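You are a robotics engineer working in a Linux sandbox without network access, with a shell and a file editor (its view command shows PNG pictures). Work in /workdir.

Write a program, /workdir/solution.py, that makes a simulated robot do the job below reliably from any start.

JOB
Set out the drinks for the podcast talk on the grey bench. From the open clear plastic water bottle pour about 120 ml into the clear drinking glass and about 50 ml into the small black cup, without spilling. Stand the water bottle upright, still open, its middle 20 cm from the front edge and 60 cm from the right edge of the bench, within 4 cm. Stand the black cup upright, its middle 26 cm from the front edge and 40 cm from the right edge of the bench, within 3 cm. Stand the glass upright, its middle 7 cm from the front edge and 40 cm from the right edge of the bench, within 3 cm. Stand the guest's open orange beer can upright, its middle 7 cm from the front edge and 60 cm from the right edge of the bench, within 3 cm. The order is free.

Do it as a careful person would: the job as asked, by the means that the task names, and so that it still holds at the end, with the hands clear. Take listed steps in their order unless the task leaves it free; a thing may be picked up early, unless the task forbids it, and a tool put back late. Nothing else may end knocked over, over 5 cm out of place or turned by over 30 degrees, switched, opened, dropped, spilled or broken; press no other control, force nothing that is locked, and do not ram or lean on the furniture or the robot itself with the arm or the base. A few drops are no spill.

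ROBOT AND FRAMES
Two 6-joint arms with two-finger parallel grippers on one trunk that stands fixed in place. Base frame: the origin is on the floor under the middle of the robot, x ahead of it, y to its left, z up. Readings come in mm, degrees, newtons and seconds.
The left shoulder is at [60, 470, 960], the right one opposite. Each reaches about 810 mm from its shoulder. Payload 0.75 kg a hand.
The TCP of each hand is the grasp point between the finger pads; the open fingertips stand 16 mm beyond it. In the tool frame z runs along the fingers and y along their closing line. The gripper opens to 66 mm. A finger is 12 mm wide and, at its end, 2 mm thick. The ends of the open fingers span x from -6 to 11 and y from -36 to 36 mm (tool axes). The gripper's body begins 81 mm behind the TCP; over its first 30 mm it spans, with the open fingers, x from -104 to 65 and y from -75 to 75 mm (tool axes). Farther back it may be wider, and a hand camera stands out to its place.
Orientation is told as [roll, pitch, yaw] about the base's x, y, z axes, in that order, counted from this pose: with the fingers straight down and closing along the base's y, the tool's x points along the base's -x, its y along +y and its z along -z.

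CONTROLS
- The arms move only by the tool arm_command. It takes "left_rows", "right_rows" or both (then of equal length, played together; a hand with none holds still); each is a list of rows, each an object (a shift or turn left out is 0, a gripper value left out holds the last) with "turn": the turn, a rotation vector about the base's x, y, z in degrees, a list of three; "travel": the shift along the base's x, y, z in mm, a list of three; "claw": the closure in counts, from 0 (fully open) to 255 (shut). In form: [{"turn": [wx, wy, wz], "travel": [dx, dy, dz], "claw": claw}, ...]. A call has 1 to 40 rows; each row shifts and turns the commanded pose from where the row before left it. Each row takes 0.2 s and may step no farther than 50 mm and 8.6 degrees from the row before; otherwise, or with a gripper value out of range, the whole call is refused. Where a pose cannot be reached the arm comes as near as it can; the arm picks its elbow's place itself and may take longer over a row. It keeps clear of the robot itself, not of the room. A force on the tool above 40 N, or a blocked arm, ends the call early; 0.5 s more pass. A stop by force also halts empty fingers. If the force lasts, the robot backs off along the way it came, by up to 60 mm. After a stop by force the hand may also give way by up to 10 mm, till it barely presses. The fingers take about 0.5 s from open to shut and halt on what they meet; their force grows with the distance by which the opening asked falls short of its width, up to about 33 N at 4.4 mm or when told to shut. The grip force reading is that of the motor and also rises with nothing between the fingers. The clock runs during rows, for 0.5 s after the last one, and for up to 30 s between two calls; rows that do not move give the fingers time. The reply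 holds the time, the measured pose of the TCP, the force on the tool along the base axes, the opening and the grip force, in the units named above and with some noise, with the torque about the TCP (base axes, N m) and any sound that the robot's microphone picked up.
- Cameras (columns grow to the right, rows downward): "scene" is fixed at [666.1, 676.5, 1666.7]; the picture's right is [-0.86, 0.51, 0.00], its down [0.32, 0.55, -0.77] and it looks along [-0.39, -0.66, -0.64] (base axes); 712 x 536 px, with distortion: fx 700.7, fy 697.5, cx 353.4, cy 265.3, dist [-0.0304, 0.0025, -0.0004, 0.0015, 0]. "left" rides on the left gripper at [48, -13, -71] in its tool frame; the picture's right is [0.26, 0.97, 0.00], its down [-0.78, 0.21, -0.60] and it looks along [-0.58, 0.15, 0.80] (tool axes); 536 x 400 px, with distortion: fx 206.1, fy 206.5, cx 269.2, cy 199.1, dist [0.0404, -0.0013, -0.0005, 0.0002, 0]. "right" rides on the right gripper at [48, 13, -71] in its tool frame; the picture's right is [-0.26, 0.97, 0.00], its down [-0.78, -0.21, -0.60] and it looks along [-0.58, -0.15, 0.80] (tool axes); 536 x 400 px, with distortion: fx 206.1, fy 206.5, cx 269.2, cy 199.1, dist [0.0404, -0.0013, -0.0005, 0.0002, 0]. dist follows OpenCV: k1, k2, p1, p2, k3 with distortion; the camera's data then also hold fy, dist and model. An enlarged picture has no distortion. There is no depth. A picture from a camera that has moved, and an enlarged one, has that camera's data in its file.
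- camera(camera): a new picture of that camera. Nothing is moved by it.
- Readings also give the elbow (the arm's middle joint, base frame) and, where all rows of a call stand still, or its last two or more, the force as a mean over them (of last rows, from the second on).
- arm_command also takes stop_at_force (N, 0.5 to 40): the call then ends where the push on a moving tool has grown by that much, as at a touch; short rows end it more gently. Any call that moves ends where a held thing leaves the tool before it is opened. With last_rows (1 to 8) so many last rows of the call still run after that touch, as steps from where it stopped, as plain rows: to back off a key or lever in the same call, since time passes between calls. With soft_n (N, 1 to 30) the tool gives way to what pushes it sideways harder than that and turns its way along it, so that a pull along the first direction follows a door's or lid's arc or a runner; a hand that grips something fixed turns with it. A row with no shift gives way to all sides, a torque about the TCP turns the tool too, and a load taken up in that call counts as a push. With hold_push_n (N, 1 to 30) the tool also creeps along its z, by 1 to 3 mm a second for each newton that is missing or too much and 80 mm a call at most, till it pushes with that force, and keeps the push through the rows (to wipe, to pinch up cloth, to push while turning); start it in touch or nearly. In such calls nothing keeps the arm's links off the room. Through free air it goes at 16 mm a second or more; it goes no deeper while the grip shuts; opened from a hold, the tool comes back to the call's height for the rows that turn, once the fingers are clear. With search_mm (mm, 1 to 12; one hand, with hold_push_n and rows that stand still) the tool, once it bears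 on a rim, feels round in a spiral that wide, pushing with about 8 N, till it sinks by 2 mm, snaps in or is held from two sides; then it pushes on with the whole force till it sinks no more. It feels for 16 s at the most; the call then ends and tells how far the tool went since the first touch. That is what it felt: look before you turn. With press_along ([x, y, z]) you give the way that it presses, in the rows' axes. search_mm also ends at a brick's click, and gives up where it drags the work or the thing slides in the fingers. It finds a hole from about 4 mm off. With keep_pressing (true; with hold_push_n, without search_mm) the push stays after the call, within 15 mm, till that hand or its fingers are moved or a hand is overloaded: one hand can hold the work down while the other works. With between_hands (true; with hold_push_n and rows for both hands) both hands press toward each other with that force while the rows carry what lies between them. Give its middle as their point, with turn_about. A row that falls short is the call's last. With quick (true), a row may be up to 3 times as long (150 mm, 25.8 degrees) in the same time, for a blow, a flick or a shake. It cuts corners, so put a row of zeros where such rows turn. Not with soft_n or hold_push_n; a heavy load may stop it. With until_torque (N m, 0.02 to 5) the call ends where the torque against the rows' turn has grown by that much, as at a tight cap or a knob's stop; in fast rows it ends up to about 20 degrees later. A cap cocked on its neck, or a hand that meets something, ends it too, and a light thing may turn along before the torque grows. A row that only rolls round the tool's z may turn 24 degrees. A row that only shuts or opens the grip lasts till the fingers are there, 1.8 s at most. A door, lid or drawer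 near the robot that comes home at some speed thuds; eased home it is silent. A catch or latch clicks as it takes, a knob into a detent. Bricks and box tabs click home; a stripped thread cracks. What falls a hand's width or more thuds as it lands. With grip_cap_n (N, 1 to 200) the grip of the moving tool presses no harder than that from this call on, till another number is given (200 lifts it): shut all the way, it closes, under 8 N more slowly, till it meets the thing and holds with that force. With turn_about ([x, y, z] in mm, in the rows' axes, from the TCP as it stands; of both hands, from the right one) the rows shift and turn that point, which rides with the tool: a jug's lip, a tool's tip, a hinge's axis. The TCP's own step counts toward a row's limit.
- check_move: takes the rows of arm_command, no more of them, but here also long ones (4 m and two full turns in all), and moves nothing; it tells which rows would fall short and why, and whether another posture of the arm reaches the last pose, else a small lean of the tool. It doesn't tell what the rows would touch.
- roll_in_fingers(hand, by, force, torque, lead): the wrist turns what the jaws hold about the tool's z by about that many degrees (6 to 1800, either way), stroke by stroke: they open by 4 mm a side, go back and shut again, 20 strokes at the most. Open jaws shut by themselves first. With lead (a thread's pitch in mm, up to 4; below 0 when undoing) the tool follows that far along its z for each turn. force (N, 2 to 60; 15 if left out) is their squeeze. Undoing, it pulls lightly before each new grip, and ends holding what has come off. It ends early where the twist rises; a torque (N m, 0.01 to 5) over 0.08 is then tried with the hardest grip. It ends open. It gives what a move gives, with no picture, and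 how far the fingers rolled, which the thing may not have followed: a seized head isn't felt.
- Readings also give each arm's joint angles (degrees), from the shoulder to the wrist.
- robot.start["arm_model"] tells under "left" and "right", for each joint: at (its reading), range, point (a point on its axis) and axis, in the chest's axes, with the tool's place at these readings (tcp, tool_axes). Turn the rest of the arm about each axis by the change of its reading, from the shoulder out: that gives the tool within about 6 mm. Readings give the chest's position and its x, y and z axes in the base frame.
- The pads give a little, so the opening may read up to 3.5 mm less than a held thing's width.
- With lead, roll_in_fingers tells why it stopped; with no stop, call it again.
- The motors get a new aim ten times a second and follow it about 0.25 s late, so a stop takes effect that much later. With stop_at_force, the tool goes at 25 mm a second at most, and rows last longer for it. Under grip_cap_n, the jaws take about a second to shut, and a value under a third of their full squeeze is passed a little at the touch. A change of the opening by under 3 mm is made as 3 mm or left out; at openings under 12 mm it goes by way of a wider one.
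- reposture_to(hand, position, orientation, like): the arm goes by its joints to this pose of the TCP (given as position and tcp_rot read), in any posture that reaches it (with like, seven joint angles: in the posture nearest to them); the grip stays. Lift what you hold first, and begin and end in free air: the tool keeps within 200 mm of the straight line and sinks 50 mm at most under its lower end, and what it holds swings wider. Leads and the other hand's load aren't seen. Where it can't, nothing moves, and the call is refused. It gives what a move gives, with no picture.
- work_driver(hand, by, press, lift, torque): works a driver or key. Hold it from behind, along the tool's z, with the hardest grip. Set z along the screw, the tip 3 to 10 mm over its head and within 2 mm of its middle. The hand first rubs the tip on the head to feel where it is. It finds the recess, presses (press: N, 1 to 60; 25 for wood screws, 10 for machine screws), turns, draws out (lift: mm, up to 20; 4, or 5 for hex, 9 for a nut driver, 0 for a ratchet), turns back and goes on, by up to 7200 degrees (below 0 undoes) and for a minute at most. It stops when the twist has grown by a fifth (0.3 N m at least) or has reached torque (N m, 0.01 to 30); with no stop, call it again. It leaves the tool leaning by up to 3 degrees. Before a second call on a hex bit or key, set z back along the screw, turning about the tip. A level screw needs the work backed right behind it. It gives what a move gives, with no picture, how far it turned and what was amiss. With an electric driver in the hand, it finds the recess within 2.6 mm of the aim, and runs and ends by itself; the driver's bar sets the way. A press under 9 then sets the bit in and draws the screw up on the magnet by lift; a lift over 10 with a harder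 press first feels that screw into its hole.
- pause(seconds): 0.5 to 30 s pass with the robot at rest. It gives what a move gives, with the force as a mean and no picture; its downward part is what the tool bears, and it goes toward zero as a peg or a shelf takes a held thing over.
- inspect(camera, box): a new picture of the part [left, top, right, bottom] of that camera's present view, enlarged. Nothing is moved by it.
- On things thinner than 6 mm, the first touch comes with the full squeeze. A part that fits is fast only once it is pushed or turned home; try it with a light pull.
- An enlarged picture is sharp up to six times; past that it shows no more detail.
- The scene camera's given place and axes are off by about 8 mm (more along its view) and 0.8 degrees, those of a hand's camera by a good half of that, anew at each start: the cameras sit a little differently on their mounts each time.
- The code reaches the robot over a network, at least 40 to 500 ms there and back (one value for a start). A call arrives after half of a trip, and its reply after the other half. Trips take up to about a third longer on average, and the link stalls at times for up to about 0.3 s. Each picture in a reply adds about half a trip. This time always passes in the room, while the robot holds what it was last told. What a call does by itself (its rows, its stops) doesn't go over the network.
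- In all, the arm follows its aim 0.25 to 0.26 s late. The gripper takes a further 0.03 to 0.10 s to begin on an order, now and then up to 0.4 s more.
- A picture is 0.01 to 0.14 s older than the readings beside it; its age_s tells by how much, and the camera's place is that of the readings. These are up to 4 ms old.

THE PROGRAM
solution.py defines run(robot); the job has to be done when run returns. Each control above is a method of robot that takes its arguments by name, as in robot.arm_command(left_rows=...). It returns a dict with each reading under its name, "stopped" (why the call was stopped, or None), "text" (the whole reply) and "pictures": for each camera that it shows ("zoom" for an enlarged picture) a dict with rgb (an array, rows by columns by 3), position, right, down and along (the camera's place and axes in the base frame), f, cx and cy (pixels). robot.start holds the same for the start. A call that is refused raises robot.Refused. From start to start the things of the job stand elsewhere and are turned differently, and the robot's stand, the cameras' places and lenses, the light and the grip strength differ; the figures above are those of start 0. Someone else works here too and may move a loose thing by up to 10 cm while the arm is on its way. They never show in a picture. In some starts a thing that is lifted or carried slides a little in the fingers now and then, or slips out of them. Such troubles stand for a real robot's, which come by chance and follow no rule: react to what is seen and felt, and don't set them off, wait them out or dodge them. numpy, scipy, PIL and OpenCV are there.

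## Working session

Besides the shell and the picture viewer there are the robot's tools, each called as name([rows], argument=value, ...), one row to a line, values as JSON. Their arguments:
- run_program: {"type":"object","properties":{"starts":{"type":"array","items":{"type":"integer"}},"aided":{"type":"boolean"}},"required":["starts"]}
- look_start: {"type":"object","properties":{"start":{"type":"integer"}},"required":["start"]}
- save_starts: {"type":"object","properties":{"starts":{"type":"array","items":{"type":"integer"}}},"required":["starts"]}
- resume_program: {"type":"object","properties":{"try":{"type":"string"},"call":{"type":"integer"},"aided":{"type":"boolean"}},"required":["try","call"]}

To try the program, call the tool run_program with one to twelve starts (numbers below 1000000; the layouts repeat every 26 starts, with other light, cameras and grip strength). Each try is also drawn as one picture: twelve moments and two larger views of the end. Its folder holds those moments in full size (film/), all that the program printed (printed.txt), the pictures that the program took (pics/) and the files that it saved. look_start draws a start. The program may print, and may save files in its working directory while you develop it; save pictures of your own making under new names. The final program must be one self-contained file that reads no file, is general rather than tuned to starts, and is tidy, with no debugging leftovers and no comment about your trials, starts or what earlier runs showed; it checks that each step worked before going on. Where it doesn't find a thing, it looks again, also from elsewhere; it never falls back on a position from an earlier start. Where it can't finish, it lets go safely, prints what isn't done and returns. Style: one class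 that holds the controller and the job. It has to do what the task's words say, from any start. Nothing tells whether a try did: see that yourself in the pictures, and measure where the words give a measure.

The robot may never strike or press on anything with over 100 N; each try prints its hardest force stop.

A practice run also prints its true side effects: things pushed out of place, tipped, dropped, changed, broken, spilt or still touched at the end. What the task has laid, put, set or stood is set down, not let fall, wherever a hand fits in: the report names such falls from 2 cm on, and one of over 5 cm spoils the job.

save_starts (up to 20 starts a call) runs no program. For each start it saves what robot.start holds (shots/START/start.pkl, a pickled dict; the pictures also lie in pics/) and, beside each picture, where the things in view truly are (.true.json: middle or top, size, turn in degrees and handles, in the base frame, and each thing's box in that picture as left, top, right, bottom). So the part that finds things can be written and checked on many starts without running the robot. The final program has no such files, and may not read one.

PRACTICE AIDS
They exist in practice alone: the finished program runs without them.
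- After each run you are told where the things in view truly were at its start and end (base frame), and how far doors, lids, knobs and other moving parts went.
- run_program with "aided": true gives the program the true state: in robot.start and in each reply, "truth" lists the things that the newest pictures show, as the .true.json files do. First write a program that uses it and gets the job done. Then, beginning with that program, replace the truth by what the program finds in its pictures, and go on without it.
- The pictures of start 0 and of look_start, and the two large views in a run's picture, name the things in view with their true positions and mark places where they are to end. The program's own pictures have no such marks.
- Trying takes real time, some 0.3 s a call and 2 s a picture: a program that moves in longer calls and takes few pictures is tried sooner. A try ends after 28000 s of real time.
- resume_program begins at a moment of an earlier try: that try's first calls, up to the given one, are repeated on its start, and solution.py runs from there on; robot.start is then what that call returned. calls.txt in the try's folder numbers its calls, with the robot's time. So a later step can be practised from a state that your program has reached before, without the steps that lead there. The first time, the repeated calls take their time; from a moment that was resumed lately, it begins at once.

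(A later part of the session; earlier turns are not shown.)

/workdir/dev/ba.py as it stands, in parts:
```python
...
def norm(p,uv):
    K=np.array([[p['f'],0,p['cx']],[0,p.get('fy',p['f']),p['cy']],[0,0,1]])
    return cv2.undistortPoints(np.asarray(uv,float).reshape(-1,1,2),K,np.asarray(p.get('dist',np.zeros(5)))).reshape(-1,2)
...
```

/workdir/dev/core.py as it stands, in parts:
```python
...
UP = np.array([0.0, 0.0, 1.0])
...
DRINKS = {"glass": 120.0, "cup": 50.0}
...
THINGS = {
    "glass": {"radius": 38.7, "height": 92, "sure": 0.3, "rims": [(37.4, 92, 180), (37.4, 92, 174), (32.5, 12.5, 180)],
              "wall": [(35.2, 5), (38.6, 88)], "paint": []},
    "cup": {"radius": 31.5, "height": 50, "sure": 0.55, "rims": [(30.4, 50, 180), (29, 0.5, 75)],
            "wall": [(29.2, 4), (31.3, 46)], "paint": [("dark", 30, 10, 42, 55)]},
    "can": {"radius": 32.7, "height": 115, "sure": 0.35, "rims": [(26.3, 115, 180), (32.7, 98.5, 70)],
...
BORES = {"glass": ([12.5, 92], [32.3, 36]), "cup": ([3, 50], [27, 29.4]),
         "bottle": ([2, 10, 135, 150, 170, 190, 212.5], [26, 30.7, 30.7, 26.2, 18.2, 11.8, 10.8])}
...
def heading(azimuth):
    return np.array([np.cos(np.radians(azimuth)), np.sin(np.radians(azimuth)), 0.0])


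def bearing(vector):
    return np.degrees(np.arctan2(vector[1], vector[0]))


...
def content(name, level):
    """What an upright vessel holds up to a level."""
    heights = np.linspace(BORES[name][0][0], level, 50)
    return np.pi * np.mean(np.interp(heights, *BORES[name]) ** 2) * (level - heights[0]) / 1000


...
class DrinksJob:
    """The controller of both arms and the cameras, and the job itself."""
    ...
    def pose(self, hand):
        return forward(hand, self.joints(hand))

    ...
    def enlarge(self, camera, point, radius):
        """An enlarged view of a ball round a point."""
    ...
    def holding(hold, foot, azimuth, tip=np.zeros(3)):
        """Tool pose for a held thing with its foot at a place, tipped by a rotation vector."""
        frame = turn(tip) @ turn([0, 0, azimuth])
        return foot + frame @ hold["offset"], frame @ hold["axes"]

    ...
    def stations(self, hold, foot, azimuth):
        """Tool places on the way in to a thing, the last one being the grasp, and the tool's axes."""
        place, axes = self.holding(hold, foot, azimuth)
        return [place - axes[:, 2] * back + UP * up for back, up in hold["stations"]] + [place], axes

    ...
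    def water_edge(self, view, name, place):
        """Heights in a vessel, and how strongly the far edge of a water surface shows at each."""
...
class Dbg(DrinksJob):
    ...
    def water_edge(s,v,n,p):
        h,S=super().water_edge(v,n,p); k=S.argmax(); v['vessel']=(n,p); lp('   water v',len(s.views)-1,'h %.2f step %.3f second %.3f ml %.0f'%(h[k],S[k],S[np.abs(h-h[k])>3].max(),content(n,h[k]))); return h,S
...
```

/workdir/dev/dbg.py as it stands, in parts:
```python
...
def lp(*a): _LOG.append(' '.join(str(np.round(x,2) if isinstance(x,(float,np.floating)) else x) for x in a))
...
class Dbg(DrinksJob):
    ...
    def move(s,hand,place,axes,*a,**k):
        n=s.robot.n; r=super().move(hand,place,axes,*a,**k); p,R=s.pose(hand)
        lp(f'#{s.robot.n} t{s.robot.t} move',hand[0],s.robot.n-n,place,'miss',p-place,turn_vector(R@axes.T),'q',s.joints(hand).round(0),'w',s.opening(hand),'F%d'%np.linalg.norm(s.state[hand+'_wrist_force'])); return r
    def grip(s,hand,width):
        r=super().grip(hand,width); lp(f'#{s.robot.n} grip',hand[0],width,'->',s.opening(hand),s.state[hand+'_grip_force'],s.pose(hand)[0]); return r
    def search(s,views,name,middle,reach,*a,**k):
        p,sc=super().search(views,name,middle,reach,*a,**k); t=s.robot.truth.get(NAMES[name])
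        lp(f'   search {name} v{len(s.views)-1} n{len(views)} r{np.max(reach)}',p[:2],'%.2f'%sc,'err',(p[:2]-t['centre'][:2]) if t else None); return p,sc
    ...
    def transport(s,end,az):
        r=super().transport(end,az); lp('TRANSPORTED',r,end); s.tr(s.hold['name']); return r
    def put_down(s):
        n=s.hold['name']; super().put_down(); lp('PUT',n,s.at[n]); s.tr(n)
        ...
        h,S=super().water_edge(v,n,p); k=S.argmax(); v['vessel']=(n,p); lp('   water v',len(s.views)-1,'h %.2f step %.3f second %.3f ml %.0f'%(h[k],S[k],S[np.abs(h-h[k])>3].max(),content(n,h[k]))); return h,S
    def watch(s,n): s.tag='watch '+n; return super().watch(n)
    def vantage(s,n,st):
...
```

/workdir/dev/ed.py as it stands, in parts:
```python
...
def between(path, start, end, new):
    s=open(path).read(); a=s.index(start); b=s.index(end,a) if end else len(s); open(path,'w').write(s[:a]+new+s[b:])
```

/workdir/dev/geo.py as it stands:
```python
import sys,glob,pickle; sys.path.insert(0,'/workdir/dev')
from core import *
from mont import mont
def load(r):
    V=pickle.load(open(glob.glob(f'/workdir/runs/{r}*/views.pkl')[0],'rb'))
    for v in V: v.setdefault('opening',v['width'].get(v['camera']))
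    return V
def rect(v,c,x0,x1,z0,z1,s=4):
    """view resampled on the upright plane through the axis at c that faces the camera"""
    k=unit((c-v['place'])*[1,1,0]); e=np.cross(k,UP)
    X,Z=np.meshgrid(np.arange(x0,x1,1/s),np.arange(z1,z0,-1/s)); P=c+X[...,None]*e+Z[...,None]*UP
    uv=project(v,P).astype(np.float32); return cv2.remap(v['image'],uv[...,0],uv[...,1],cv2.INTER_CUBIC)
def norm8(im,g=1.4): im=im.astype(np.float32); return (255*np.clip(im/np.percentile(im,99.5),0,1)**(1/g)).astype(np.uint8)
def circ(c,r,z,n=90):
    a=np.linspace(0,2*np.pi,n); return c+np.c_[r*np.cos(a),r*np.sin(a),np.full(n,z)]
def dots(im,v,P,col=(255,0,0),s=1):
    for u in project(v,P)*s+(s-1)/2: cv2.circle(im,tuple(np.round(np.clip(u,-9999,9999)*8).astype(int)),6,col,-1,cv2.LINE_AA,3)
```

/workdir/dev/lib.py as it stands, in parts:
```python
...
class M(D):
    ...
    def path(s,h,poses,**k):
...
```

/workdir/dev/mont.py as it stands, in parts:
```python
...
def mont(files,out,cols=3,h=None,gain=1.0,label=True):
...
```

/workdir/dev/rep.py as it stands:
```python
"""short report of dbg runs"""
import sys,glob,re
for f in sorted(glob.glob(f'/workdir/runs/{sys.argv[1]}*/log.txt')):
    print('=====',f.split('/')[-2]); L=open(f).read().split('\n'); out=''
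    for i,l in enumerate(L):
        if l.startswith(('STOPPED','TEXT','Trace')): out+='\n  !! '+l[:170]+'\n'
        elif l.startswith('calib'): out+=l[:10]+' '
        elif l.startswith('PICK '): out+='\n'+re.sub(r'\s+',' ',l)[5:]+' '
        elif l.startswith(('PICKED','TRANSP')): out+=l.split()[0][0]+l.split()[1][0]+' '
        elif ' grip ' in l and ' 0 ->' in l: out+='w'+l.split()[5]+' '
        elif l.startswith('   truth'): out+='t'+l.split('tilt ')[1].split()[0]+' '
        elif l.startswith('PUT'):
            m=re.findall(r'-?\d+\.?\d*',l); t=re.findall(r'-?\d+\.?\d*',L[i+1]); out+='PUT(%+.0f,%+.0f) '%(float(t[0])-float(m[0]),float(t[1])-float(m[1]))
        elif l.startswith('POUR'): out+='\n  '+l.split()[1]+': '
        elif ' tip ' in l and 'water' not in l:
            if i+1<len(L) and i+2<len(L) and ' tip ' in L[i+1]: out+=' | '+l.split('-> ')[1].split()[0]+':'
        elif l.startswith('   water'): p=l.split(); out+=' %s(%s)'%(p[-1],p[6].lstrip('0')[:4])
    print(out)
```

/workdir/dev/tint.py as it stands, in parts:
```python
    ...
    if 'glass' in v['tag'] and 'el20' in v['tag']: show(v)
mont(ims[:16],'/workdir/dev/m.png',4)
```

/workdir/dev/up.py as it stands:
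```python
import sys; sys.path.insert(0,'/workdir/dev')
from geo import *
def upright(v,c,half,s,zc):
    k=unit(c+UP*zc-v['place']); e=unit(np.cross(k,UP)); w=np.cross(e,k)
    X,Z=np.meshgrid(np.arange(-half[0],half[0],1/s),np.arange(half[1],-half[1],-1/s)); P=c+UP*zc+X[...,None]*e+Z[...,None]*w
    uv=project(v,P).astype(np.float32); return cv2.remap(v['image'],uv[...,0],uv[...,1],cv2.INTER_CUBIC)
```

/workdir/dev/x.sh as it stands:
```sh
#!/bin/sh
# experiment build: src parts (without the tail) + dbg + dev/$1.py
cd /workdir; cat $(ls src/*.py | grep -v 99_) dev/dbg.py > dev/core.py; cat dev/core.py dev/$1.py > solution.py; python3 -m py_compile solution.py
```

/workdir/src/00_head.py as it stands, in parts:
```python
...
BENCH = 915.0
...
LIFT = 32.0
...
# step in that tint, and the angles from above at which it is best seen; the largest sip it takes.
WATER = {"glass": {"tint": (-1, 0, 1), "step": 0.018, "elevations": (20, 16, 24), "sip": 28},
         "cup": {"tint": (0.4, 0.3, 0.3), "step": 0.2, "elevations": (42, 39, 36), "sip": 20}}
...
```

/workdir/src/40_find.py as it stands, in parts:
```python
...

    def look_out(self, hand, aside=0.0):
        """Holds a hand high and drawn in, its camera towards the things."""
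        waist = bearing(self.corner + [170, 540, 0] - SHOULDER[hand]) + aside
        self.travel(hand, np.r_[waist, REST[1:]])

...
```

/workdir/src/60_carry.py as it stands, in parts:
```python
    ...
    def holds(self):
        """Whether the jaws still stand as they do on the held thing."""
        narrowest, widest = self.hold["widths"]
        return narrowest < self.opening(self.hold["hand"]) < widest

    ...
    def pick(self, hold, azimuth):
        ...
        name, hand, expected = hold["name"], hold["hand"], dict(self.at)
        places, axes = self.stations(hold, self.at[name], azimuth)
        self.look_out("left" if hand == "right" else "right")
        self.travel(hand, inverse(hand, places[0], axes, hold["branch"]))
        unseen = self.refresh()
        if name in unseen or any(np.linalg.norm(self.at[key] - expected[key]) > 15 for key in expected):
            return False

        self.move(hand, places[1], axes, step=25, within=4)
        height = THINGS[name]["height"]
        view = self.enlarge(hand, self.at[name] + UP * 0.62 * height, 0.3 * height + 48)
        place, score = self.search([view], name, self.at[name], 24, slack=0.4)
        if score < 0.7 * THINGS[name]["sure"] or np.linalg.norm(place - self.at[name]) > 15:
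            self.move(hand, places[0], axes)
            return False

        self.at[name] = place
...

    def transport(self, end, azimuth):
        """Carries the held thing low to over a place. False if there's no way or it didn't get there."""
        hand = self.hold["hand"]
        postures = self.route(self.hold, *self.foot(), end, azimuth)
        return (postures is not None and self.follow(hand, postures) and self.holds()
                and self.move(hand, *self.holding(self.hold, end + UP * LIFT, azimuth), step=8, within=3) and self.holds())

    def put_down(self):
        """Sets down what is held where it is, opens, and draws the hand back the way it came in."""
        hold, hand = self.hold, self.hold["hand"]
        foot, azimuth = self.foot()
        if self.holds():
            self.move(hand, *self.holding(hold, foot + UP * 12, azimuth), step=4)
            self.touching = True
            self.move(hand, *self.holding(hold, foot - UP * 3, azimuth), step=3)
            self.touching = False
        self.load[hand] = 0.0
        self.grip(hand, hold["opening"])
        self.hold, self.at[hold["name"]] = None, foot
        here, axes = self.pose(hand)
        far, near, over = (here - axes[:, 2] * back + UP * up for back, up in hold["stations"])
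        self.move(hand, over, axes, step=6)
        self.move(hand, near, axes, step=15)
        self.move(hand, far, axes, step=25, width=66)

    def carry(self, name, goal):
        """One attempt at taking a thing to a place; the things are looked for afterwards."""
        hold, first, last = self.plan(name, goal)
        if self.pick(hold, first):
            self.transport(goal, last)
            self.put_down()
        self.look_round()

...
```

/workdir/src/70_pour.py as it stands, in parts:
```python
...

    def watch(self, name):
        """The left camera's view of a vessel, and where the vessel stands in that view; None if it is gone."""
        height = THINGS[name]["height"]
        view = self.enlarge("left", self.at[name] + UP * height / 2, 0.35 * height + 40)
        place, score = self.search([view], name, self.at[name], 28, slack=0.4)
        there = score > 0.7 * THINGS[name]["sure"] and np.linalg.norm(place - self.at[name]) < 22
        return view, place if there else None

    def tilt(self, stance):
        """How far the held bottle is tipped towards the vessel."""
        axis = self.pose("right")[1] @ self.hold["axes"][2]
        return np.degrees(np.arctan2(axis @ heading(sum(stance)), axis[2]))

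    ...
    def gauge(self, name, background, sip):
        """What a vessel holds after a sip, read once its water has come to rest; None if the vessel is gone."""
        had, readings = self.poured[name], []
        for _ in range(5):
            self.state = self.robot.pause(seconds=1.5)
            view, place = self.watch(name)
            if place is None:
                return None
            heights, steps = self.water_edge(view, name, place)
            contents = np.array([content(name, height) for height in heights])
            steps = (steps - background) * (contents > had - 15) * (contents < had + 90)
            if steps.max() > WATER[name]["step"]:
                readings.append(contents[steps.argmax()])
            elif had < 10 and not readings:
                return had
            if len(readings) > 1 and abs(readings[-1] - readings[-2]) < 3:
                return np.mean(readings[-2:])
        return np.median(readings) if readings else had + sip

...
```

```bash
cd /workdir && grep -n -A32 "PICK bottle" runs/033_start50/log.txt | cut -c1-190 | grep -v search | head -52; echo; grep -n -A26 "PICK bottle" runs/033_start56/log.txt | cut -c1-190 | grep -v search | head -22; echo;  grep -n -A22 "PICK cup" runs/033_start56/log.txt | cut -c1-190 | head -24
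```

```text
96:PICK bottle [ 3.  0. 90.] dip 10.0 az 60.47
97-#91 t130.7 repost l [-53. -22.  85.   0.  85.   0.] miss [-0.2  0.5  0.4  0.3  0.  -0.2]
98-#92 t133.7 repost r [ 30.   6. 101. -80. -30.  73.] miss [ 0.2  0.2  0.1  0.5  0.4 -0.5]
103-#96 t136.3 move r 1 [ 527.3  -30.1 1077.4] miss [-0.3 -1.9 -2.4] [-0.4  0.1  0.1] q [ 36.  23.  86. -73. -26.  66.] w 66.0 F17
105-#102 t141.8 move r 5 [ 571.5   52.4 1077. ] miss [ 0.  -0.2 -1.4] [0.1 0.1 0.1] q [  40.   42.   54. -102.  -20.   99.] w 66.0 F11
106-#103 t145.4 move r 1 [ 571.5   52.4 1005. ] miss [ 0.2 -0.1 -3.1] [-0.3  0.3 -0.3] q [ 40.  46.  61. -74. -20.  69.] w 66.0 F6
107-#104 grip r 0 -> 58.7 22.8 [ 571.4   52.3 1001.2]
108-#105 t149.1 move r 1 [ 571.5   52.4 1033.9] miss [  0.9   1.5 -24.5] [-1.6  1.1  0.2] q [ 40.  46.  59. -84. -20.  80.] w 58.7 F28
109-PICKED True
110-   truth bottle [575.0, 54.0, 1030.0] tilt 1 yaw -152.0 [922.0, 1137.0]
111-STOPPED 106 stopped in row 3 (right hand): the force on the tool passed its limit at 40 N (the readings are from after the stop); the commanded pose is now the measured one
112-#107 t151.0 repost r [ 40.  43.  59. -83. -22.  79.] miss [ 0.1  2.7  0.9 -0.6  0.3  0.3]
113-TRANSPORTED False [490.   1. 915.]
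114-   truth bottle [572.0, 54.0, 1026.0] tilt 2 yaw -151.0 [919.0, 1134.0]
115-STOPPED 108 stopped in row 3 (right hand): the force on the tool passed its limit at 40 N (the readings are from after the stop); the commanded pose is now the measured one
116-#109 t153.2 repost r [ 40.  42.  60. -78. -23.  73.] miss [ 0.   2.8  0.9 -0.5  0.4  0.3]
117-#109 t153.2 move r 2 [ 566.9   51.4 1013.9] miss [-0.3  1.2 -7. ] [-0.4  1.   0.3] q [ 40.  45.  61. -78. -22.  73.] w 58.7 F10
118-#110 t154.4 move r 1 [566.9  51.4 998.9] miss [-0.7  1.4  2.6] [0.6 0.2 0.5] q [ 40.  46.  62. -72. -23.  67.] w 58.7 F7
119-#111 grip r 66 -> 66.0 0.0 [ 566.3   52.7 1001.7]
120-#112 t159.9 move r 1 [ 566.3   52.7 1073.7] miss [-1.4 -1.4  7.2] [ 0.2 -0.4  0.1] q [ 40.  41.  56. -98. -22.  95.] w 66.0 F7
121-#113 t161.9 move r 1 [ 520.2  -34.6 1073.2] miss [-0.3  0.1  4.8] [ 0.4 -0.5  0.1] q [ 35.  23.  88. -70. -28.  63.] w 66.0 F20
122-#114 t163.3 move r 1 [ 478.8 -113.1 1123. ] miss [-0.3  0.2  4.3] [ 0.2 -0.7 -0.1] q [ 29.   6. 103. -78. -33.  70.] w 66.0 F17
123-PUT bottle [565.5  48.8 915. ]
124-   truth bottle [569.0, 53.0, 1021.0] tilt 0 yaw -151.0 [915.0, 1128.0]
125-#115 t164.1 repost l [-53. -22.  85.   0.  85.   0.] miss [-0.1  0.4  0.4  0.2  0.  -0.1]
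126-#116 t167.3 repost r [ 46. -22.  85.   0.  85.   0.] miss [ 0.2  1.2  1.  -0.5 -0.3  0.3]
--
131:PICK bottle [ 3.  0. 90.] dip 10.0 az 60.83
132-#120 t169.5 repost l [-53. -22.  85.   0.  85.   0.] miss [-0.1  0.4  0.4  0.2  0.  -0.1]
133-#121 t172.6 repost r [ 31.   6. 102. -80. -30.  72.] miss [ 0.2  0.3 -0.2  0.1  0.2 -0.3]
138-#125 t175.2 move r 1 [ 522.3  -29.6 1077.4] miss [-0.1 -1.9 -1. ] [-0.3 -0.1  0.1] q [ 36.  23.  87. -72. -26.  65.] w 66.0 F17
140-#127 t177.5 move r 1 [ 562.5   49.  1077. ] miss [-0.1  0.2 -2. ] [-0.  -0.1  0.1] q [ 41.  40.  58. -97. -20.  93.] w 66.0 F21
141-#128 t180.9 move r 1 [ 562.5   49.  1005. ] miss [ 0.8 -0.1 -3.6] [ 0.1  0.4 -0. ] q [ 40.  44.  65. -69. -22.  64.] w 66.0 F6
142-#129 grip r 0 -> 61.2 23.0 [ 563.5   48.7 1001.1]
143-#130 t184.6 move r 1 [ 562.5   49.  1033.4] miss [0.5 1.7 6.6] [ 0.6 -0.7  0.1] q [ 41.  42.  62. -79. -20.  74.] w 60.9 F11
144-PICKED True
145-   truth bottle [568.0, 56.0, 1060.0] tilt 1 yaw -151.0 [953.0, 1168.0]
146-#132 t187.6 move r 1 [ 489.4    3.9 1033.4] miss [-0.5 -0.5 -1. ] [-0.6  0.5  0.1] q [ 31.  44.  58. -97. -69.  81.] w 61.2 F28
147-TRANSPORTED True [490.   1. 915.]
148-   truth bottle [490.0, 9.0, 1053.0] tilt 0 yaw -111.0 [946.0, 1160.0]
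149-#133 t189.2 move r 1 [ 488.2    2.6 1013.4] miss [0.7 0.4 2.8] [ 0.5  0.1 -0. ] q [ 31.  45.  60. -94. -69.  77.] w 60.9 F5
150-#134 t191.0 move r 1 [488.2   2.6 998.4] miss [0.5 0.2 2.6] [ 0.5  0.1 -0.1] q [ 31.  46.  61. -93. -68.  75.] w 60.9 F6
151-#135 grip r 66 -> 66.0 0.0 [ 488.7    2.8 1001. ]
152-#136 t196.3 move r 1 [ 488.7    2.8 1073. ] miss [ 1.2  0.6 -7.6] [-0.4  1.1 -0.2] q [ 31.  43.  55. -97. -69.  86.] w 66.0 F9
153-#137 t198.3 move r 1 [ 507.7  -94.  1072.3] miss [ 0.2  0.9 -2. ] [-0.2  0.1 -0.2] q [ 21.  36.  66. -97. -78.  79.] w 66.0 F26
154-#138 t199.9 move r 1 [ 524.8 -181.1 1121.9] miss [-0.9  0.6 -2.6] [ 0.   0.6 -0.2] q [ 11.  33.  63. -99. -89.  85.] w 66.0 F8
155-PUT bottle [488.8  -0.4 915. ]
156-   truth bottle [490.0, 10.0, 1021.0] tilt 0 yaw -111.0 [915.0, 1128.0]
157-#139 t200.8 repost l [-53. -22.  85.   0.  85.   0.] miss [-0.1  0.4  0.3  0.2  0.1 -0.1]
158-#140 t205.0 repost r [ 46. -22.  85.   0.  85.   0.] miss [-0.1  1.2  0.1 -0.2 -0.2  0.2]
163:PICK bottle [ 3.  0. 90.] dip 10.0 az 33.22
164-#144 t206.8 repost l [-53. -22.  85.   0.  85.   0.] miss [-0.2  0.4  0.3  0.3  0.1 -0.1]

123:PICK bottle [ 3.  0. 90.] dip 10.0 az -21.79
124-#114 t155.8 repost r [ 46. -22.  85.   0.  85.   0.] miss [ 0.   1.3  0.1 -0.1 -0.2  0. ]
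125-#115 t158.9 repost l [-53.   1. 107. -78. -31.  71.] miss [ 0.   0.1 -0.1  0.1  0.3 -0.3]
130-#119 t161.4 move l 1 [ 536.1   83.  1077.4] miss [ 0.2  1.9 -1.2] [ 0.   0.3 -0.1] q [-47.  18.  94. -67. -27.  60.] w 66.0 F16
132-#121 t163.6 move l 1 [ 620.6   49.3 1077. ] miss [ 0.  -0.1 -2.4] [0.  0.1 0.1] q [-43.  35.  67. -87. -21.  83.] w 66.0 F19
133-#122 t167.1 move l 1 [ 620.6   49.3 1005. ] miss [ 0.3 -0.2 -4.6] [0.4 0.5 0.1] q [-43.  40.  73. -62. -23.  56.] w 66.0 F7
134-#123 grip l 0 -> 58.8 29.3 [ 620.7   49.6 1000. ]
135-#124 t170.7 move l 1 [ 620.6   49.3 1032.4] miss [  3.8  -3.1 -17.3] [1.  0.8 0.2] q [-43.  39.  70. -71. -22.  66.] w 58.8 F22
136-PICKED True
137-   truth bottle [626.0, 44.0, 1036.0] tilt 1 yaw -151.0 [929.0, 1143.0]
138-STOPPED 125 stopped in row 9 (left hand): the force on the tool passed its limit at 40 N (the readings are from after the stop); the commanded pose is now the measured one
139-#126 t174.2 repost l [-60.  37.  69. -89. -57.  74.] miss [ 0.1  2.4  0.5 -1.1  0.3  0.1]
140-TRANSPORTED False [492.   2. 915.]
141-   truth bottle [515.0, 11.0, 1037.0] tilt 1 yaw -131.0 [930.0, 1144.0]
142-#127 t175.0 move l 1 [ 512.3   13.1 1012.4] miss [ 0.1 -0.6  4. ] [-0.2 -0.9  0. ] q [-60.  40.  71. -88. -57.  71.] w 58.8 F14
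143-#128 t177.0 move l 1 [512.3  13.1 997.4] miss [-0.1 -1.1  3.1] [ 0.3 -0.9 -0.3] q [-60.  41.  72. -86. -57.  69.] w 58.8 F5
144-#129 grip l 66 -> 66.0 0.1 [ 512.3   12.  1000.2]
145-#130 t181.5 move l 1 [ 512.3   12.  1072.2] miss [-0.4  0.4 -2. ] [-0.1  0.   0. ] q [-60.  36.  67. -93. -57.  81.] w 66.0 F8
146-#131 t183.5 move l 1 [ 413.6   15.8 1071.1] miss [-0.7  0.4 -0.7] [-0.3  0.3 -0. ] q [-71.  27.  82. -92. -67.  73.] w 66.0 F23
147-#132 t185.2 move l 1 [ 324.8   19.2 1120.3] miss [-0.7  0.4 -1.3] [ 0.1  0.4 -0.1] q [-81.  19.  84. -97. -77.  78.] w 66.0 F21
148-PUT bottle [509.3  13.2 915. ]
149-   truth bottle [515.0, 12.0, 1021.0] tilt 0 yaw -131.0 [915.0, 1128.0]

32:PICK cup [  0.  -30.4  42. ] dip 60.0 az 41.33
33-#43 t71.0 repost l [-53. -22.  85.   0.  85.   0.] miss [ 0.3  1.2 -0.  -0.2  0.4  0.3]
34-#44 t72.2 repost r [ 35. -17.  97.   3.  70.  -7.] miss [ 0.4  0.  -0.3 -0.3  0.6  0.1]
35-   search can v23 n3 r8 [407.8 257.4] 0.86 err [-0.2  1.4]
36-   search cup v23 n3 r8 [ 405.6 -166.4] 0.90 err [ 3.6 -0.4]
37-   search bottle v23 n3 r8 [624.   47.8] 0.51 err [ 2.  -0.2]
38-   search glass v23 n3 r8 [ 570.6 -158.6] 0.48 err [1.6 0.4]
39-#48 t74.6 move r 1 [ 396.9 -214.2 1037. ] miss [-1.4  0.4  0.6] [-0.   0.4  0. ] q [ 36.  -6. 106.   4.  50.  -7.] w 66.0 F7
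40-   search cup v24 n1 r24 [ 408.4 -165. ] 0.79 err [6.4 1. ]
41-#51 t77.5 move r 2 [ 428.5 -187.8  989. ] miss [ 0.  -0.8 -1.3] [-0.1  0.1 -0. ] q [ 36.   4. 104.   4.  42.  -7.] w 30.0 F16
42-#52 t79.5 move r 1 [ 428.5 -187.8  957. ] miss [-0.7  1.  -0.3] [ 0.1 -0.1 -0. ] q [ 37.   6. 108.   4.  36.  -7.] w 30.0 F7
43-#53 grip r 0 -> 0.0 23.4 [ 427.2 -186.8  955. ]
44-#54 grip r 30 -> 30.0 0.0 [ 426.3 -186.   954.8]
45-#55 t84.2 move r 1 [ 426.3 -186.   986.8] miss [-0.8 -1.2 -0.7] [-0.   0.4 -0. ] q [ 36.   4. 105.   5.  42.  -7.] w 30.0 F9
46-#56 t85.8 move r 1 [ 398.4 -211.2 1034.6] miss [ 1.1 -2.1 -0.9] [-0.2  0.1 -0.4] q [ 36.  -5. 106.   4.  49.  -7.] w 30.0 F11
47-#57 t87.5 move r 1 [ 355.5 -250.  1139. ] miss [-0.2  1.1  2.8] [ 0.1 -0.3 -0.2] q [ 35. -16.  97.   4.  69.  -6.] w 66.0 F8
48-PUT cup [ 407.2 -163.8  915. ]
49-   truth cup [479.0, -155.0, 940.0] tilt 0 yaw 87.0 [915.0, 965.0]
50-PICKED False
51-   truth cup [479.0, -155.0, 940.0] tilt 0 yaw 87.0 [915.0, 965.0]
52-#58 t88.3 repost l [-53. -22.  85.   0.  85.   0.] miss [ 0.2  1.   0.  -0.1  0.4  0.3]
53-#59 t89.5 repost r [ 46. -22.  85.   0.  85.   0.] miss [-0.3  1.4  0.7  0.3 -0.  -0.2]
54-   search can v27 n3 r8 [407.8 257.2] 0.86 err [-0.2  1.2]
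--
```

```bash
cd /workdir && cat > dev/lv2.py <<'E'
"""last level view of each vessel in each run, upright, with the height read marked"""
import sys; sys.path.insert(0,'/workdir/dev')
from up import *
class R0: start={}
J=DrinksJob(R0()); ims=[]
for f in sorted(glob.glob(f'/workdir/runs/{sys.argv[1]}*/views.pkl')):
    V=pickle.load(open(f,'rb'))
    for n in DRINKS:
        W=[v for v in V if v.get('vessel',[0])[0]==n]
        if not W: continue
        v=W[-1]; p=v['vessel'][1]; h,S=J.water_edge(v,n,p); S[h<6]=0; k=h[S.argmax()]; H=THINGS[n]['height']
        v=dict(v,image=norm8(v['image'],1.3 if n=='glass' else 2)); r=np.interp(k,*BORES[n]); b=bearing(p-v['place'])
        dots(v['image'],v,np.array([p+heading(b+a)*r+UP*k for a in (-70,-60,-50,50,60,70)]))
        im=upright(v,p,(48,62) if n=='glass' else (36,46.5),2.6 if n=='glass' else 3.467,H/2)[...,::-1].copy(); im=cv2.resize(im,(250,322))
        cv2.putText(im,'%s %.0f ml'%(f.split('/')[-2][9:],content(n,k)),(4,14),0,.5,(0,255,255),1); ims.append(im)
mont(ims,'/workdir/dev/m.png',min(len(ims),6 if len(ims)<13 else 8))
E
python3 dev/lv2.py 033
```

```text
(no output)
```

View /workdir/dev/m.png

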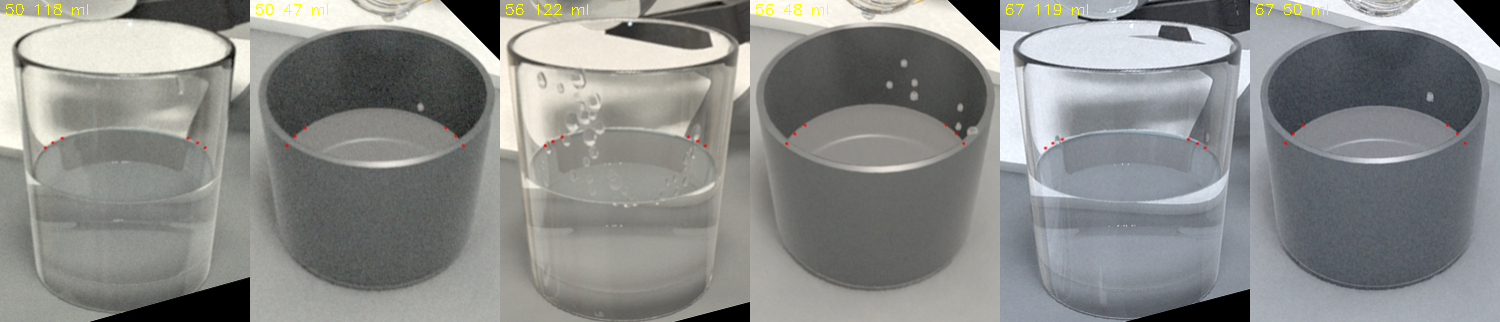

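```bash
cd /workdir && python3 - <<'E'
import sys; sys.path.insert(0,'/workdir/dev'); from ed import *
sub('src/00_head.py','"step": 0.018','"step": 0.014')
P='src/70_pour.py'
between(P,'    def watch(self','    def tilt(self','')
s=open(P).read().replace('self.watch(name)','self.watch("left", name, 22)'); open(P,'w').write(s)
P='src/40_find.py'
sub(P,'''    def look_out(self''','''    def watch(self, hand, name, leeway):
        """A hand camera's close view of a thing, and where it stands in that view; None if not within leeway."""
        height = THINGS[name]["height"]
        view = self.enlarge(hand, self.at[name] + UP * 0.55 * height, 0.32 * height + 44)
        place, score = self.search([view], name, self.at[name], 28, slack=0.4)
        there = score > 0.7 * THINGS[name]["sure"] and np.linalg.norm(place - self.at[name]) < leeway
        return view, place if there else None

    def look_out(self''')
P='src/60_carry.py'
between(P,'''        self.move(hand, places[1], axes, step=25, within=4)''','    def transport(self','''        place = self.watch(hand, name, 15)[1] if self.move(hand, places[1], axes, step=25, within=4) else None
        if place is None:
            self.move(hand, places[0], axes)
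            return False

        self.at[name] = place
        places, axes = self.stations(hold, place, azimuth)
        arrived = (self.move(hand, places[2], axes, step=15, within=1.0, width=hold["opening"])
                   and (self.watch(hand, name, 8)[1] is not None or True) and self.move(hand, places[3], axes, step=5))
        if not arrived:
            self.withdraw(hold, places[3])
            return False

        self.hold = {**hold, "offset": np.r_[hold["offset"][:2], self.pose(hand)[0][2] - BENCH]}
        del self.at[name]
        self.grip(hand, 0)
        if self.holds():
            self.load[hand] = hold["load"]
            if self.move(hand, *self.holding(self.hold, place + UP * LIFT, azimuth), step=5, within=4) and self.holds():
                return True
        self.put_down()
        return False

''')
between(P,'''        here, axes = self.pose(hand)
        far, near''','    def carry(self','''        self.withdraw(hold, self.pose(hand)[0])

    def withdraw(self, hold, grasp):
        """Draws the open hand back from where it grasped, the way it came in."""
        hand, axes = hold["hand"], self.pose(hold["hand"])[1]
        far, near, over = (grasp - axes[:, 2] * back + UP * up for back, up in hold["stations"])
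        self.move(hand, over, axes, step=6)
        self.move(hand, near, axes, step=15)
        self.move(hand, far, axes, step=25, width=66)

''')
sub(P,'"""Sets down what is held where it is, opens, and draws the hand back the way it came in."""','"""Sets down what is held where it is, opens, and draws the hand back."""')
P='dev/dbg.py'
sub(P,"def watch(s,n): s.tag='watch '+n; return super().watch(n)","def watch(s,h,n,l):\n        t=s.tag; s.tag=f'watch{l} '+n; r=super().watch(h,n,l); s.tag=t\n        if l<20: lp('WATCH',l,n,None if r[1] is None else r[1]-s.at[n])\n        return r")
E
sed -n '/def pick/,/def carry(/p' src/60_carry.py; sh dev/x.sh e18
```

```text
    def pick(self, hold, azimuth):
        """Looks, grips a thing and lifts it a little. False, with the hand clear again, if that failed."""
        name, hand, expected = hold["name"], hold["hand"], dict(self.at)
        places, axes = self.stations(hold, self.at[name], azimuth)
        self.look_out("left" if hand == "right" else "right")
        self.travel(hand, inverse(hand, places[0], axes, hold["branch"]))
        unseen = self.refresh()
        if name in unseen or any(np.linalg.norm(self.at[key] - expected[key]) > 15 for key in expected):
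            return False

        place = self.watch(hand, name, 15)[1] if self.move(hand, places[1], axes, step=25, within=4) else None
        if place is None:
            self.move(hand, places[0], axes)
            return False

        self.at[name] = place
        places, axes = self.stations(hold, place, azimuth)
        arrived = (self.move(hand, places[2], axes, step=15, within=1.0, width=hold["opening"])
                   and (self.watch(hand, name, 8)[1] is not None or True) and self.move(hand, places[3], axes, step=5))
        if not arrived:
            self.withdraw(hold, places[3])
            return False

        self.hold = {**hold, "offset": np.r_[hold["offset"][:2], self.pose(hand)[0][2] - BENCH]}
        del self.at[name]
        self.grip(hand, 0)
        if self.holds():
            self.load[hand] = hold["load"]
            if self.move(hand, *self.holding(self.hold, place + UP * LIFT, azimuth), step=5, within=4) and self.holds():
                return True
        self.put_down()
        return False

    def transport(self, end, azimuth):
        """Carries the held thing low to over a place. False if there's no way or it didn't get there."""
        hand = self.hold["hand"]
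        postures = self.route(self.hold, *self.foot(), end, azimuth)
        return (postures is not None and self.follow(hand, postures) and self.holds()
                and self.move(hand, *self.holding(self.hold, end + UP * LIFT, azimuth), step=8, within=3) and self.holds())

    def put_down(self):
        """Sets down what is held where it is, opens, and draws the hand back."""
        hold, hand = self.hold, self.hold["hand"]
        foot, azimuth = self.foot()
        if self.holds():
            self.move(hand, *self.holding(hold, foot + UP * 12, azimuth), step=4)
            self.touching = True
            self.move(hand, *self.holding(hold, foot - UP * 3, azimuth), step=3)
            self.touching = False
        self.load[hand] = 0.0
        self.grip(hand, hold["opening"])
        self.hold, self.at[hold["name"]] = None, foot
        self.withdraw(hold, self.pose(hand)[0])

    def withdraw(self, hold, grasp):
        """Draws the open hand back from where it grasped, the way it came in."""
        hand, axes = hold["hand"], self.pose(hold["hand"])[1]
        far, near, over = (grasp - axes[:, 2] * back + UP * up for back, up in hold["stations"])
        self.move(hand, over, axes, step=6)
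        self.move(hand, near, axes, step=15)
        self.move(hand, far, axes, step=25, width=66)

    def carry(self, name, goal):
```

run_program(starts=[26,27,28,29,33,34,35,36], aided=true)

```text
start 26: the program ran to its end; ended at 659 s after 306 calls; force stops 0; side effects: none; picture: runs/034_start26/film.png
truly, at the start (base frame, mm): water bottle middle [572.0, 53.0, 1021.0], turned 87.0 degrees; glass middle [508.0, -100.0, 961.0], turned 32.0 degrees; mixing cup middle [386.0, -22.0, 940.0], turned -100.0 degrees; open beer can middle [335.0, 279.0, 972.0], turned -174.0 degrees; face towel middle [521.0, -426.0, 918.0], its own corners [[366.0, -267.0, 918.0], [363.0, -570.0, 921.0], [667.0, -578.0, 918.0], [669.0, -276.0, 918.0]], 100% lying open; green spray bottle trigger middle [678.0, 524.0, 1105.0], turned to -0.0 degrees (shut 0.0, open 20.0); green spray bottle middle [647.0, 513.0, 1032.0], turned -160.0 degrees; hair dryer middle [667.0, 318.0, 942.0], turned -90.0 degrees
truly, at the end (base frame, mm): water bottle middle [492.0, 1.0, 1021.0], turned 49.0 degrees; glass middle [364.0, -199.0, 961.0], turned 40.0 degrees; mixing cup middle [552.0, -199.0, 940.0], turned -123.0 degrees; open beer can middle [364.0, -2.0, 972.0], turned 172.0 degrees; lid middle [550.0, 130.0, 921.0], turned -90.0 degrees; face towel middle [521.0, -426.0, 918.0], its own corners [[366.0, -267.0, 918.0], [363.0, -570.0, 921.0], [667.0, -578.0, 918.0], [669.0, -276.0, 918.0]], 100% lying open
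truly, parts that move: green spray bottle trigger turns from 0 (shut) to 20 (open) degrees: -0 at the start, -0 to -0 on the way, -0 at the end; towel warmer door turns from 0 (shut) to 88 (open) degrees: -0 at the start, -0 to -0 on the way, -0 at the end; UV steriliser power key slides from 0 (shut) to 2 (open) mm: -0 at the start, -0 to -0 on the way, -0 at the end; UV steriliser door turns from 0 (shut) to 88 (open) degrees: -0 at the start, -0 to -0 on the way, -0 at the end; towel warmer power key slides from 0 (shut) to 2 (open) mm: -0 at the start, -0 to -0 on the way, -0 at the end; hair dryer switch slides from 0 (shut) to 12 (open) mm: 0 at the start, 0 to 0 on the way, 0 at the end; stock cabinet top drawer slides from 0 (shut) to 430 (open) mm: 0 at the start, 0 to 0 on the way, 0 at the end
Done: 118 ml in the glass, 47 ml in the cup.
{'cup': array([-0., -1.]), 'glass': array([ 3., -2.]), 'bottle': array([1., 0.]), 'can': array([ 3., -3.])}

start 27: the simulator could not run this start; take another

start 28: the program ran to its end; ended at 698 s after 283 calls; force stops 0; side effects: none; picture: runs/034_start28/film.png
truly, at the start (base frame, mm): water bottle middle [495.0, -105.0, 1021.0], turned 134.0 degrees; glass middle [510.0, -257.0, 961.0], turned 67.0 degrees; mixing cup middle [266.0, -196.0, 940.0], turned -169.0 degrees; open beer can middle [410.0, 10.0, 972.0], turned 120.0 degrees; green spray bottle trigger middle [628.0, 424.0, 1105.0], turned to -0.0 degrees (shut 0.0, open 20.0); green spray bottle middle [598.0, 413.0, 1032.0], turned -160.0 degrees; foam windscreen middle [600.0, 695.0, 1126.0], turned -90.0 degrees; cutting comb middle [615.0, 550.0, 917.0], turned 0.0 degrees; desk microphone middle [600.0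, 695.0, 1022.0], turned -90.0 degrees; face towel middle [471.0, -526.0, 918.0], its own corners [[316.0, -367.0, 918.0], [313.0, -670.0, 921.0], [617.0, -678.0, 918.0], [619.0, -376.0, 918.0]], 100% lying open; neck brush middle [700.0, 475.0, 980.0], turned -90.0 degrees; hair dryer middle [617.0, 218.0, 942.0], turned -90.0 degrees
truly, at the end (base frame, mm): water bottle middle [442.0, -101.0, 1021.0], turned 134.0 degrees; glass middle [315.0, -301.0, 961.0], turned 78.0 degrees; mixing cup middle [497.0, -302.0, 940.0], turned 156.0 degrees; open beer can middle [310.0, -94.0, 972.0], turned 106.0 degrees; lid middle [500.0, 30.0, 921.0], turned -90.0 degrees; face towel middle [471.0, -526.0, 918.0], its own corners [[316.0, -367.0, 918.0], [313.0, -670.0, 921.0], [617.0, -678.0, 918.0], [619.0, -376.0, 918.0]], 100% lying open
truly, parts that move: green spray bottle trigger turns from 0 (shut) to 20 (open) degrees: -0 at the start, -0 to -0 on the way, -0 at the end; stock cabinet top drawer slides from 0 (shut) to 430 (open) mm: 0 at the start, 0 to 0 on the way, 0 at the end; towel warmer door turns from 0 (shut) to 88 (open) degrees: -0 at the start, -0 to -0 on the way, -0 at the end; UV steriliser door turns from 0 (shut) to 88 (open) degrees: -0 at the start, -0 to -0 on the way, -0 at the end; UV steriliser power key slides from 0 (shut) to 2 (open) mm: -0 at the start, -0 to -0 on the way, -0 at the end; hair dryer switch slides from 0 (shut) to 12 (open) mm: 0 at the start, 0 to 0 on the way, 0 at the end; stock cabinet second drawer slides from 0 (shut) to 430 (open) mm: 0 at the start, 0 to 0 on the way, 0 at the end; towel warmer power key slides from 0 (shut) to 2 (open) mm: -0 at the start, -0 to -0 on the way, -0 at the end
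Done: 123 ml in the glass, 49 ml in the cup.
{'glass': array([ 5., -3.]), 'cup': array([-2., -4.]), 'bottle': array([ 3., -0.]), 'can': array([-0.,  6.])}

start 29: the program ran to its end; ended at 679 s after 301 calls; force stops 0; side effects: spilled 6 ml, which were soaked up; picture: runs/034_start29/film.png
truly, at the start (base frame, mm): water bottle middle [591.0, -81.0, 1021.0], turned -48.0 degrees; glass middle [612.0, -233.0, 961.0], turned 45.0 degrees; mixing cup middle [479.0, -292.0, 940.0], turned 171.0 degrees; open beer can middle [433.0, 26.0, 972.0], turned 73.0 degrees; green spray bottle trigger middle [678.0, 424.0, 1105.0], turned to -0.0 degrees (shut 0.0, open 20.0); green spray bottle middle [648.0, 413.0, 1032.0], turned -160.0 degrees; foam windscreen middle [650.0, 695.0, 1126.0], turned -90.0 degrees; desk microphone middle [650.0, 695.0, 1022.0], turned -90.0 degrees; cutting comb middle [665.0, 550.0, 917.0], turned 0.0 degrees
truly, at the end (base frame, mm): water bottle middle [489.0, -105.0, 1021.0], turned -44.0 degrees; glass middle [364.0, -303.0, 961.0], turned 53.0 degrees; mixing cup middle [553.0, -301.0, 940.0], turned 166.0 degrees; open beer can middle [360.0, -100.0, 972.0], turned 55.0 degrees; face towel middle [521.0, -526.0, 918.0], its own corners [[366.0, -367.0, 918.0], [363.0, -670.0, 921.0], [667.0, -678.0, 918.0], [669.0, -376.0, 918.0]], 100% lying open
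truly, parts that move: green spray bottle trigger turns from 0 (shut) to 20 (open) degrees: -0 at the start, -0 to -0 on the way, -0 at the end; towel warmer door turns from 0 (shut) to 88 (open) degrees: -0 at the start, -0 to -0 on the way, -0 at the end; UV steriliser door turns from 0 (shut) to 88 (open) degrees: -0 at the start, -0 to -0 on the way, -0 at the end; UV steriliser power key slides from 0 (shut) to 2 (open) mm: -0 at the start, -0 to -0 on the way, -0 at the end; hair dryer switch slides from 0 (shut) to 12 (open) mm: 0 at the start, 0 to 0 on the way, 0 at the end; stock cabinet top drawer slides from 0 (shut) to 430 (open) mm: 0 at the start, 0 to 0 on the way, 0 at the end; towel warmer power key slides from 0 (shut) to 2 (open) mm: -0 at the start, -0 to -0 on the way, -0 at the end
Done: 119 ml in the glass, 50 ml in the cup.
{'cup': array([ 4., -2.]), 'glass': array([ 5., -5.]), 'bottle': array([-1., -5.]), 'can': array([ 0., -1.])}

start 33: the simulator could not run this start; take another

start 34: the simulator could not run this start; take another

start 35: the simulator could not run this start; take another

start 36: the simulator could not run this start; take another
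```

```bash
cd /workdir && python3 dev/rep.py 034; python3 dev/lv2.py 034; grep -h -B1 "WATCH 8" runs/034*/log.txt | grep -v '^--' | paste - - | awk '{$1=$1};1' | cut -c1-130 | sort -k2,2
```

```text
===== 034_start26
calib 1051 
cup [ 0. -30.4 42. ] dip 60.0 az 54.31 w4.8 PT t3 TT t4 PUT(+3,-1) t0 
glass [ 0. -37.4 84. ] dip 60.0 az 40.02 w4.9 PT t4 TT t4 PUT(+8,-1) t0 
bottle [ 3. 0. 90.] dip 10.0 az 31.01 w58.1 PT t1 TT t1 PUT(+6,-0) t0 
bottle [ 3. 0. 90.] dip 10.0 az 32.74 w59.2 PT t0 TT t2 
  glass:  266(.007) | 66.0: 37(.004) | 74.9: 45(.002) | 79.2: 39(.002) | 81.9: 35(.007) | 83.8: 27(.040) 27(.044) | 85.3: 72(.073) 73(.078) | 86.3: 83(.078) 83(.075) | 87.8: 109(.074) 109(.075) | 87.9: 118(.078) 118(.078)TT t2 
  cup:  2(1.21) | 88.0: 2(1.24) | 89.2: 12(1.05) 11(1.07) | 91.0: 33(1.01) 34(1.01) | 90.9: 41(.962) 41(.947) | 91.0: 46(.991) 47(1.01)TT t1 PUT(+4,-1) t0 
can [ 0. 0. 85.] dip 45.0 az -35.11 w64.4 PT t1 TT t1 PUT(+6,-6) t0 
===== 034_start28
calib 1291 
glass [ 0. -37.4 84. ] dip 60.0 az 25.28 w5.5 PT t2 TT t3 PUT(+1,-4) t0 
cup [ 0. 30.4 42. ] dip 60.0 az 52.59 w5.2 PT t4 TT t4 PUT(-6,-3) t0 
bottle [ 3. 0. 90.] dip 10.0 az 24.85 w58.9 PT t1 TT t1 
  glass:  181(.005) | 66.5: 12(.004) | 75.1: 26(.005) | 79.3: 27(.004) | 81.6: 17(.032) 17(.033) | 83.3: 48(.041) 48(.037) | 84.7: 77(.052) 77(.046) | 85.8: 109(.058) 110(.061) | 85.7: 110(.063) 110(.061) | 86.5: 123(.074) 123(.076)TT t0 
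  cup:  2(1.12) | 86.3: 9(1.06) 9(1.04) | 88.9: 32(1.05) 32(1.05) | 88.3: 44(1.07) 44(1.09) | 88.7: 49(1.04) 49(1.03)TT t1 PUT(-2,-2) t0 
can [ 0. 0. 85.] dip 45.0 az -52.41 w62.1 PT t1 TT t0 PUT(-5,+4) t0 
===== 034_start29
calib 1219 
cup [ 0. -30.4 42. ] dip 60.0 az 22.75 w5.3 PT t1 TT t1 PUT(+1,-1) t0 
glass [ 0. -37.4 84. ] dip 60.0 az 23.06 w5.3 PT t3 TT t3 PUT(+4,-3) t0 
bottle [ 3. 0. 90.] dip 10.0 az 21.14 w57.1 PT t1 TT t1 
  glass:  24(.006) | 66.4: 32(.003) | 75.4: 15(.007) | 78.9: 214(.005) | 82.0: 37(.043) 37(.041) | 83.0: 69(.045) 69(.050) | 83.8: 96(.059) 97(.060) | 84.5: 112(.058) 113(.059) | 84.5: 113(.069) 114(.064) | 84.3: 118(.064) 119(.057)TT t3 
  cup:  1(1.17) | 84.7: 1(1.27) | 85.2: 38(.897) 38(.892) | 84.8: 38(.954) 38(.984) | 85.9: 50(.942) 51(.925)TT t1 PUT(-2,-4) t0 
can [ 0. 0. 85.] dip 45.0 az -50.04 w62.4 PT t1 
  !! STOPPED 265 stopped in row 9 (left hand): the held thing left the tool; the commanded pose is now the measured one

  !! TEXT 265 stopped in row 9 (left hand): the held thing left the tool; the commanded pose is now the measured one
TF t0 PUT(+21,+49) t0 
can [ 0. 0. 85.] dip 45.0 az -58.38 w62.7 PT t1 TT t0 PUT(-2,+1) t0 
search bottle v41 n1 r28 [ 494.8 -103.4] 0.35 err [-0.2 1.6] WATCH 8 bottle [5.6 1. 0. ]
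search bottle v41 n1 r28 [568. 51.8] 0.42 err [-4. -1.2] WATCH 8 bottle [ 0.6 -0.4 0. ]
search bottle v41 n1 r28 [586.6 -83.6] 0.38 err [-4.4 -2.6] WATCH 8 bottle [-3.8 -0.8 0. ]
search bottle v49 n1 r28 [488.9 -0.6] 0.50 err [-3.1 -0.6] WATCH 8 bottle [ 1.2 -0. 0. ]
search can v101 n1 r28 [435. 25.4] 0.70 err [ 2. -0.6] WATCH 8 can [-0.6 0.6 0. ]
search can v102 n1 r28 [415.8 7. ] 0.59 err [ 5.8 -3. ] WATCH 8 can [-1.8 -1.2 0. ]
search can v109 n1 r28 [386.8 -57.6] 0.64 err [ 2.8 -2.6] WATCH 8 can [0. 0.2 0. ]
search can v112 n1 r28 [334.4 282.6] 0.98 err [-0.6 3.6] WATCH 8 can [ 2.2 -0.6 0. ]
search cup v25 n1 r28 [ 476.6 -294.6] 0.74 err [-2.4 -2.6] WATCH 8 cup [-2. -1.8 0. ]
search cup v25 n1 r28 [383. -23.6] 0.88 err [-3. -1.6] WATCH 8 cup [1.4 1.2 0. ]
search cup v33 n1 r28 [ 269. -194.] 0.72 err [3. 2.] WATCH 8 cup [-1.6 -1.6 0. ]
search glass v25 n1 r28 [ 513.4 -254.8] 0.52 err [3.4 2.2] WATCH 8 glass [-0.2 0.4 0. ]
search glass v33 n1 r28 [ 504.6 -103.2] 0.67 err [-3.4 -3.2] WATCH 8 glass [ 1.2 -0.8 0. ]
search glass v33 n1 r28 [ 610.4 -235.4] 0.58 err [-1.6 -2.4] WATCH 8 glass [0. 0. 0.]
```

```bash
cd /workdir && ls -la runs/ | tail -12; ls -la runs/034_start27 runs/034_start33 runs/034_start26 2>&1 | head -40; free -m; df -h /workdir | tail -1; du -sh runs; nproc; cat /sys/fs/cgroup/memory.max /sys/fs/cgroup/memory.events /sys/fs/cgroup/cpu.max 2>/dev/null
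```

```text
drwxr-xr-x  4 agent agent 4096 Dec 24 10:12 032_start32
drwxr-xr-x  4 agent agent 4096 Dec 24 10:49 033_start50
drwxr-xr-x  4 agent agent 4096 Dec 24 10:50 033_start56
drwxr-xr-x  4 agent agent 4096 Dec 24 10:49 033_start67
drwxr-xr-x  4 agent agent 4096 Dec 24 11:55 034_start26
drwxr-xr-x  4 agent agent 4096 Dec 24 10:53 034_start27
drwxr-xr-x  4 agent agent 4096 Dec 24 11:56 034_start28
drwxr-xr-x  4 agent agent 4096 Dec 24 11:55 034_start29
drwxr-xr-x  4 agent agent 4096 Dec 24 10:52 034_start33
drwxr-xr-x  4 agent agent 4096 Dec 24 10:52 034_start34
drwxr-xr-x  4 agent agent 4096 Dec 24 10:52 034_start35
drwxr-xr-x  4 agent agent 4096 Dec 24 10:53 034_start36
runs/034_start26:
total 79932
drwxr-xr-x  4 agent agent     4096 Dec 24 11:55 .
drwxr-xr-x 51 agent agent     4096 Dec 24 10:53 ..
-rw-r--r--  1 agent agent      948 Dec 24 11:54 cal.pkl
-rw-r--r--  1 agent agent     6497 Jan  1  1970 calls.txt
drwxr-xr-x  2 agent agent     4096 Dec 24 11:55 film
-rw-r--r--  1 agent agent  1124967 Jan  1  1970 film.png
-rw-r--r--  1 agent agent    25004 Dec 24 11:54 log.txt
drwxr-xr-x  2 agent agent    12288 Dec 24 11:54 pics
-rw-r--r--  1 agent agent      153 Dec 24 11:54 printed.txt
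-rw-r--r--  1 agent agent    72928 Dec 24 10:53 solution.py
-rw-r--r--  1 agent agent 80578546 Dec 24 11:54 views.pkl

runs/034_start27:
total 112
drwxr-xr-x  4 agent agent  4096 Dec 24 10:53 .
drwxr-xr-x 51 agent agent  4096 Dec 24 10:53 ..
drwxr-xr-x  2 agent agent 20480 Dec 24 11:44 .link
drwxr-xr-x  2 agent agent 12288 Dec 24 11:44 pics
-rw-r--r--  1 agent agent     0 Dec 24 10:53 printed.txt
-rw-r--r--  1 agent agent 72928 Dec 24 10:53 solution.py

runs/034_start33:
total 96
drwxr-xr-x  4 agent agent  4096 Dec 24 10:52 .
drwxr-xr-x 51 agent agent  4096 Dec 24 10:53 ..
drwxr-xr-x  2 agent agent 12288 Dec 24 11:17 .link
drwxr-xr-x  2 agent agent  4096 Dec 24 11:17 pics
-rw-r--r--  1 agent agent     0 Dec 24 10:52 printed.txt
-rw-r--r--  1 agent agent 72928 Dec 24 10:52 solution.py
               total        used        free      shared  buff/cache   available
Mem:            3984         359        3332          13         517        3625
Swap:              0           0           0
/dev/vda        252G  3.4G   78G   5% /
1.9G	runs
2
```

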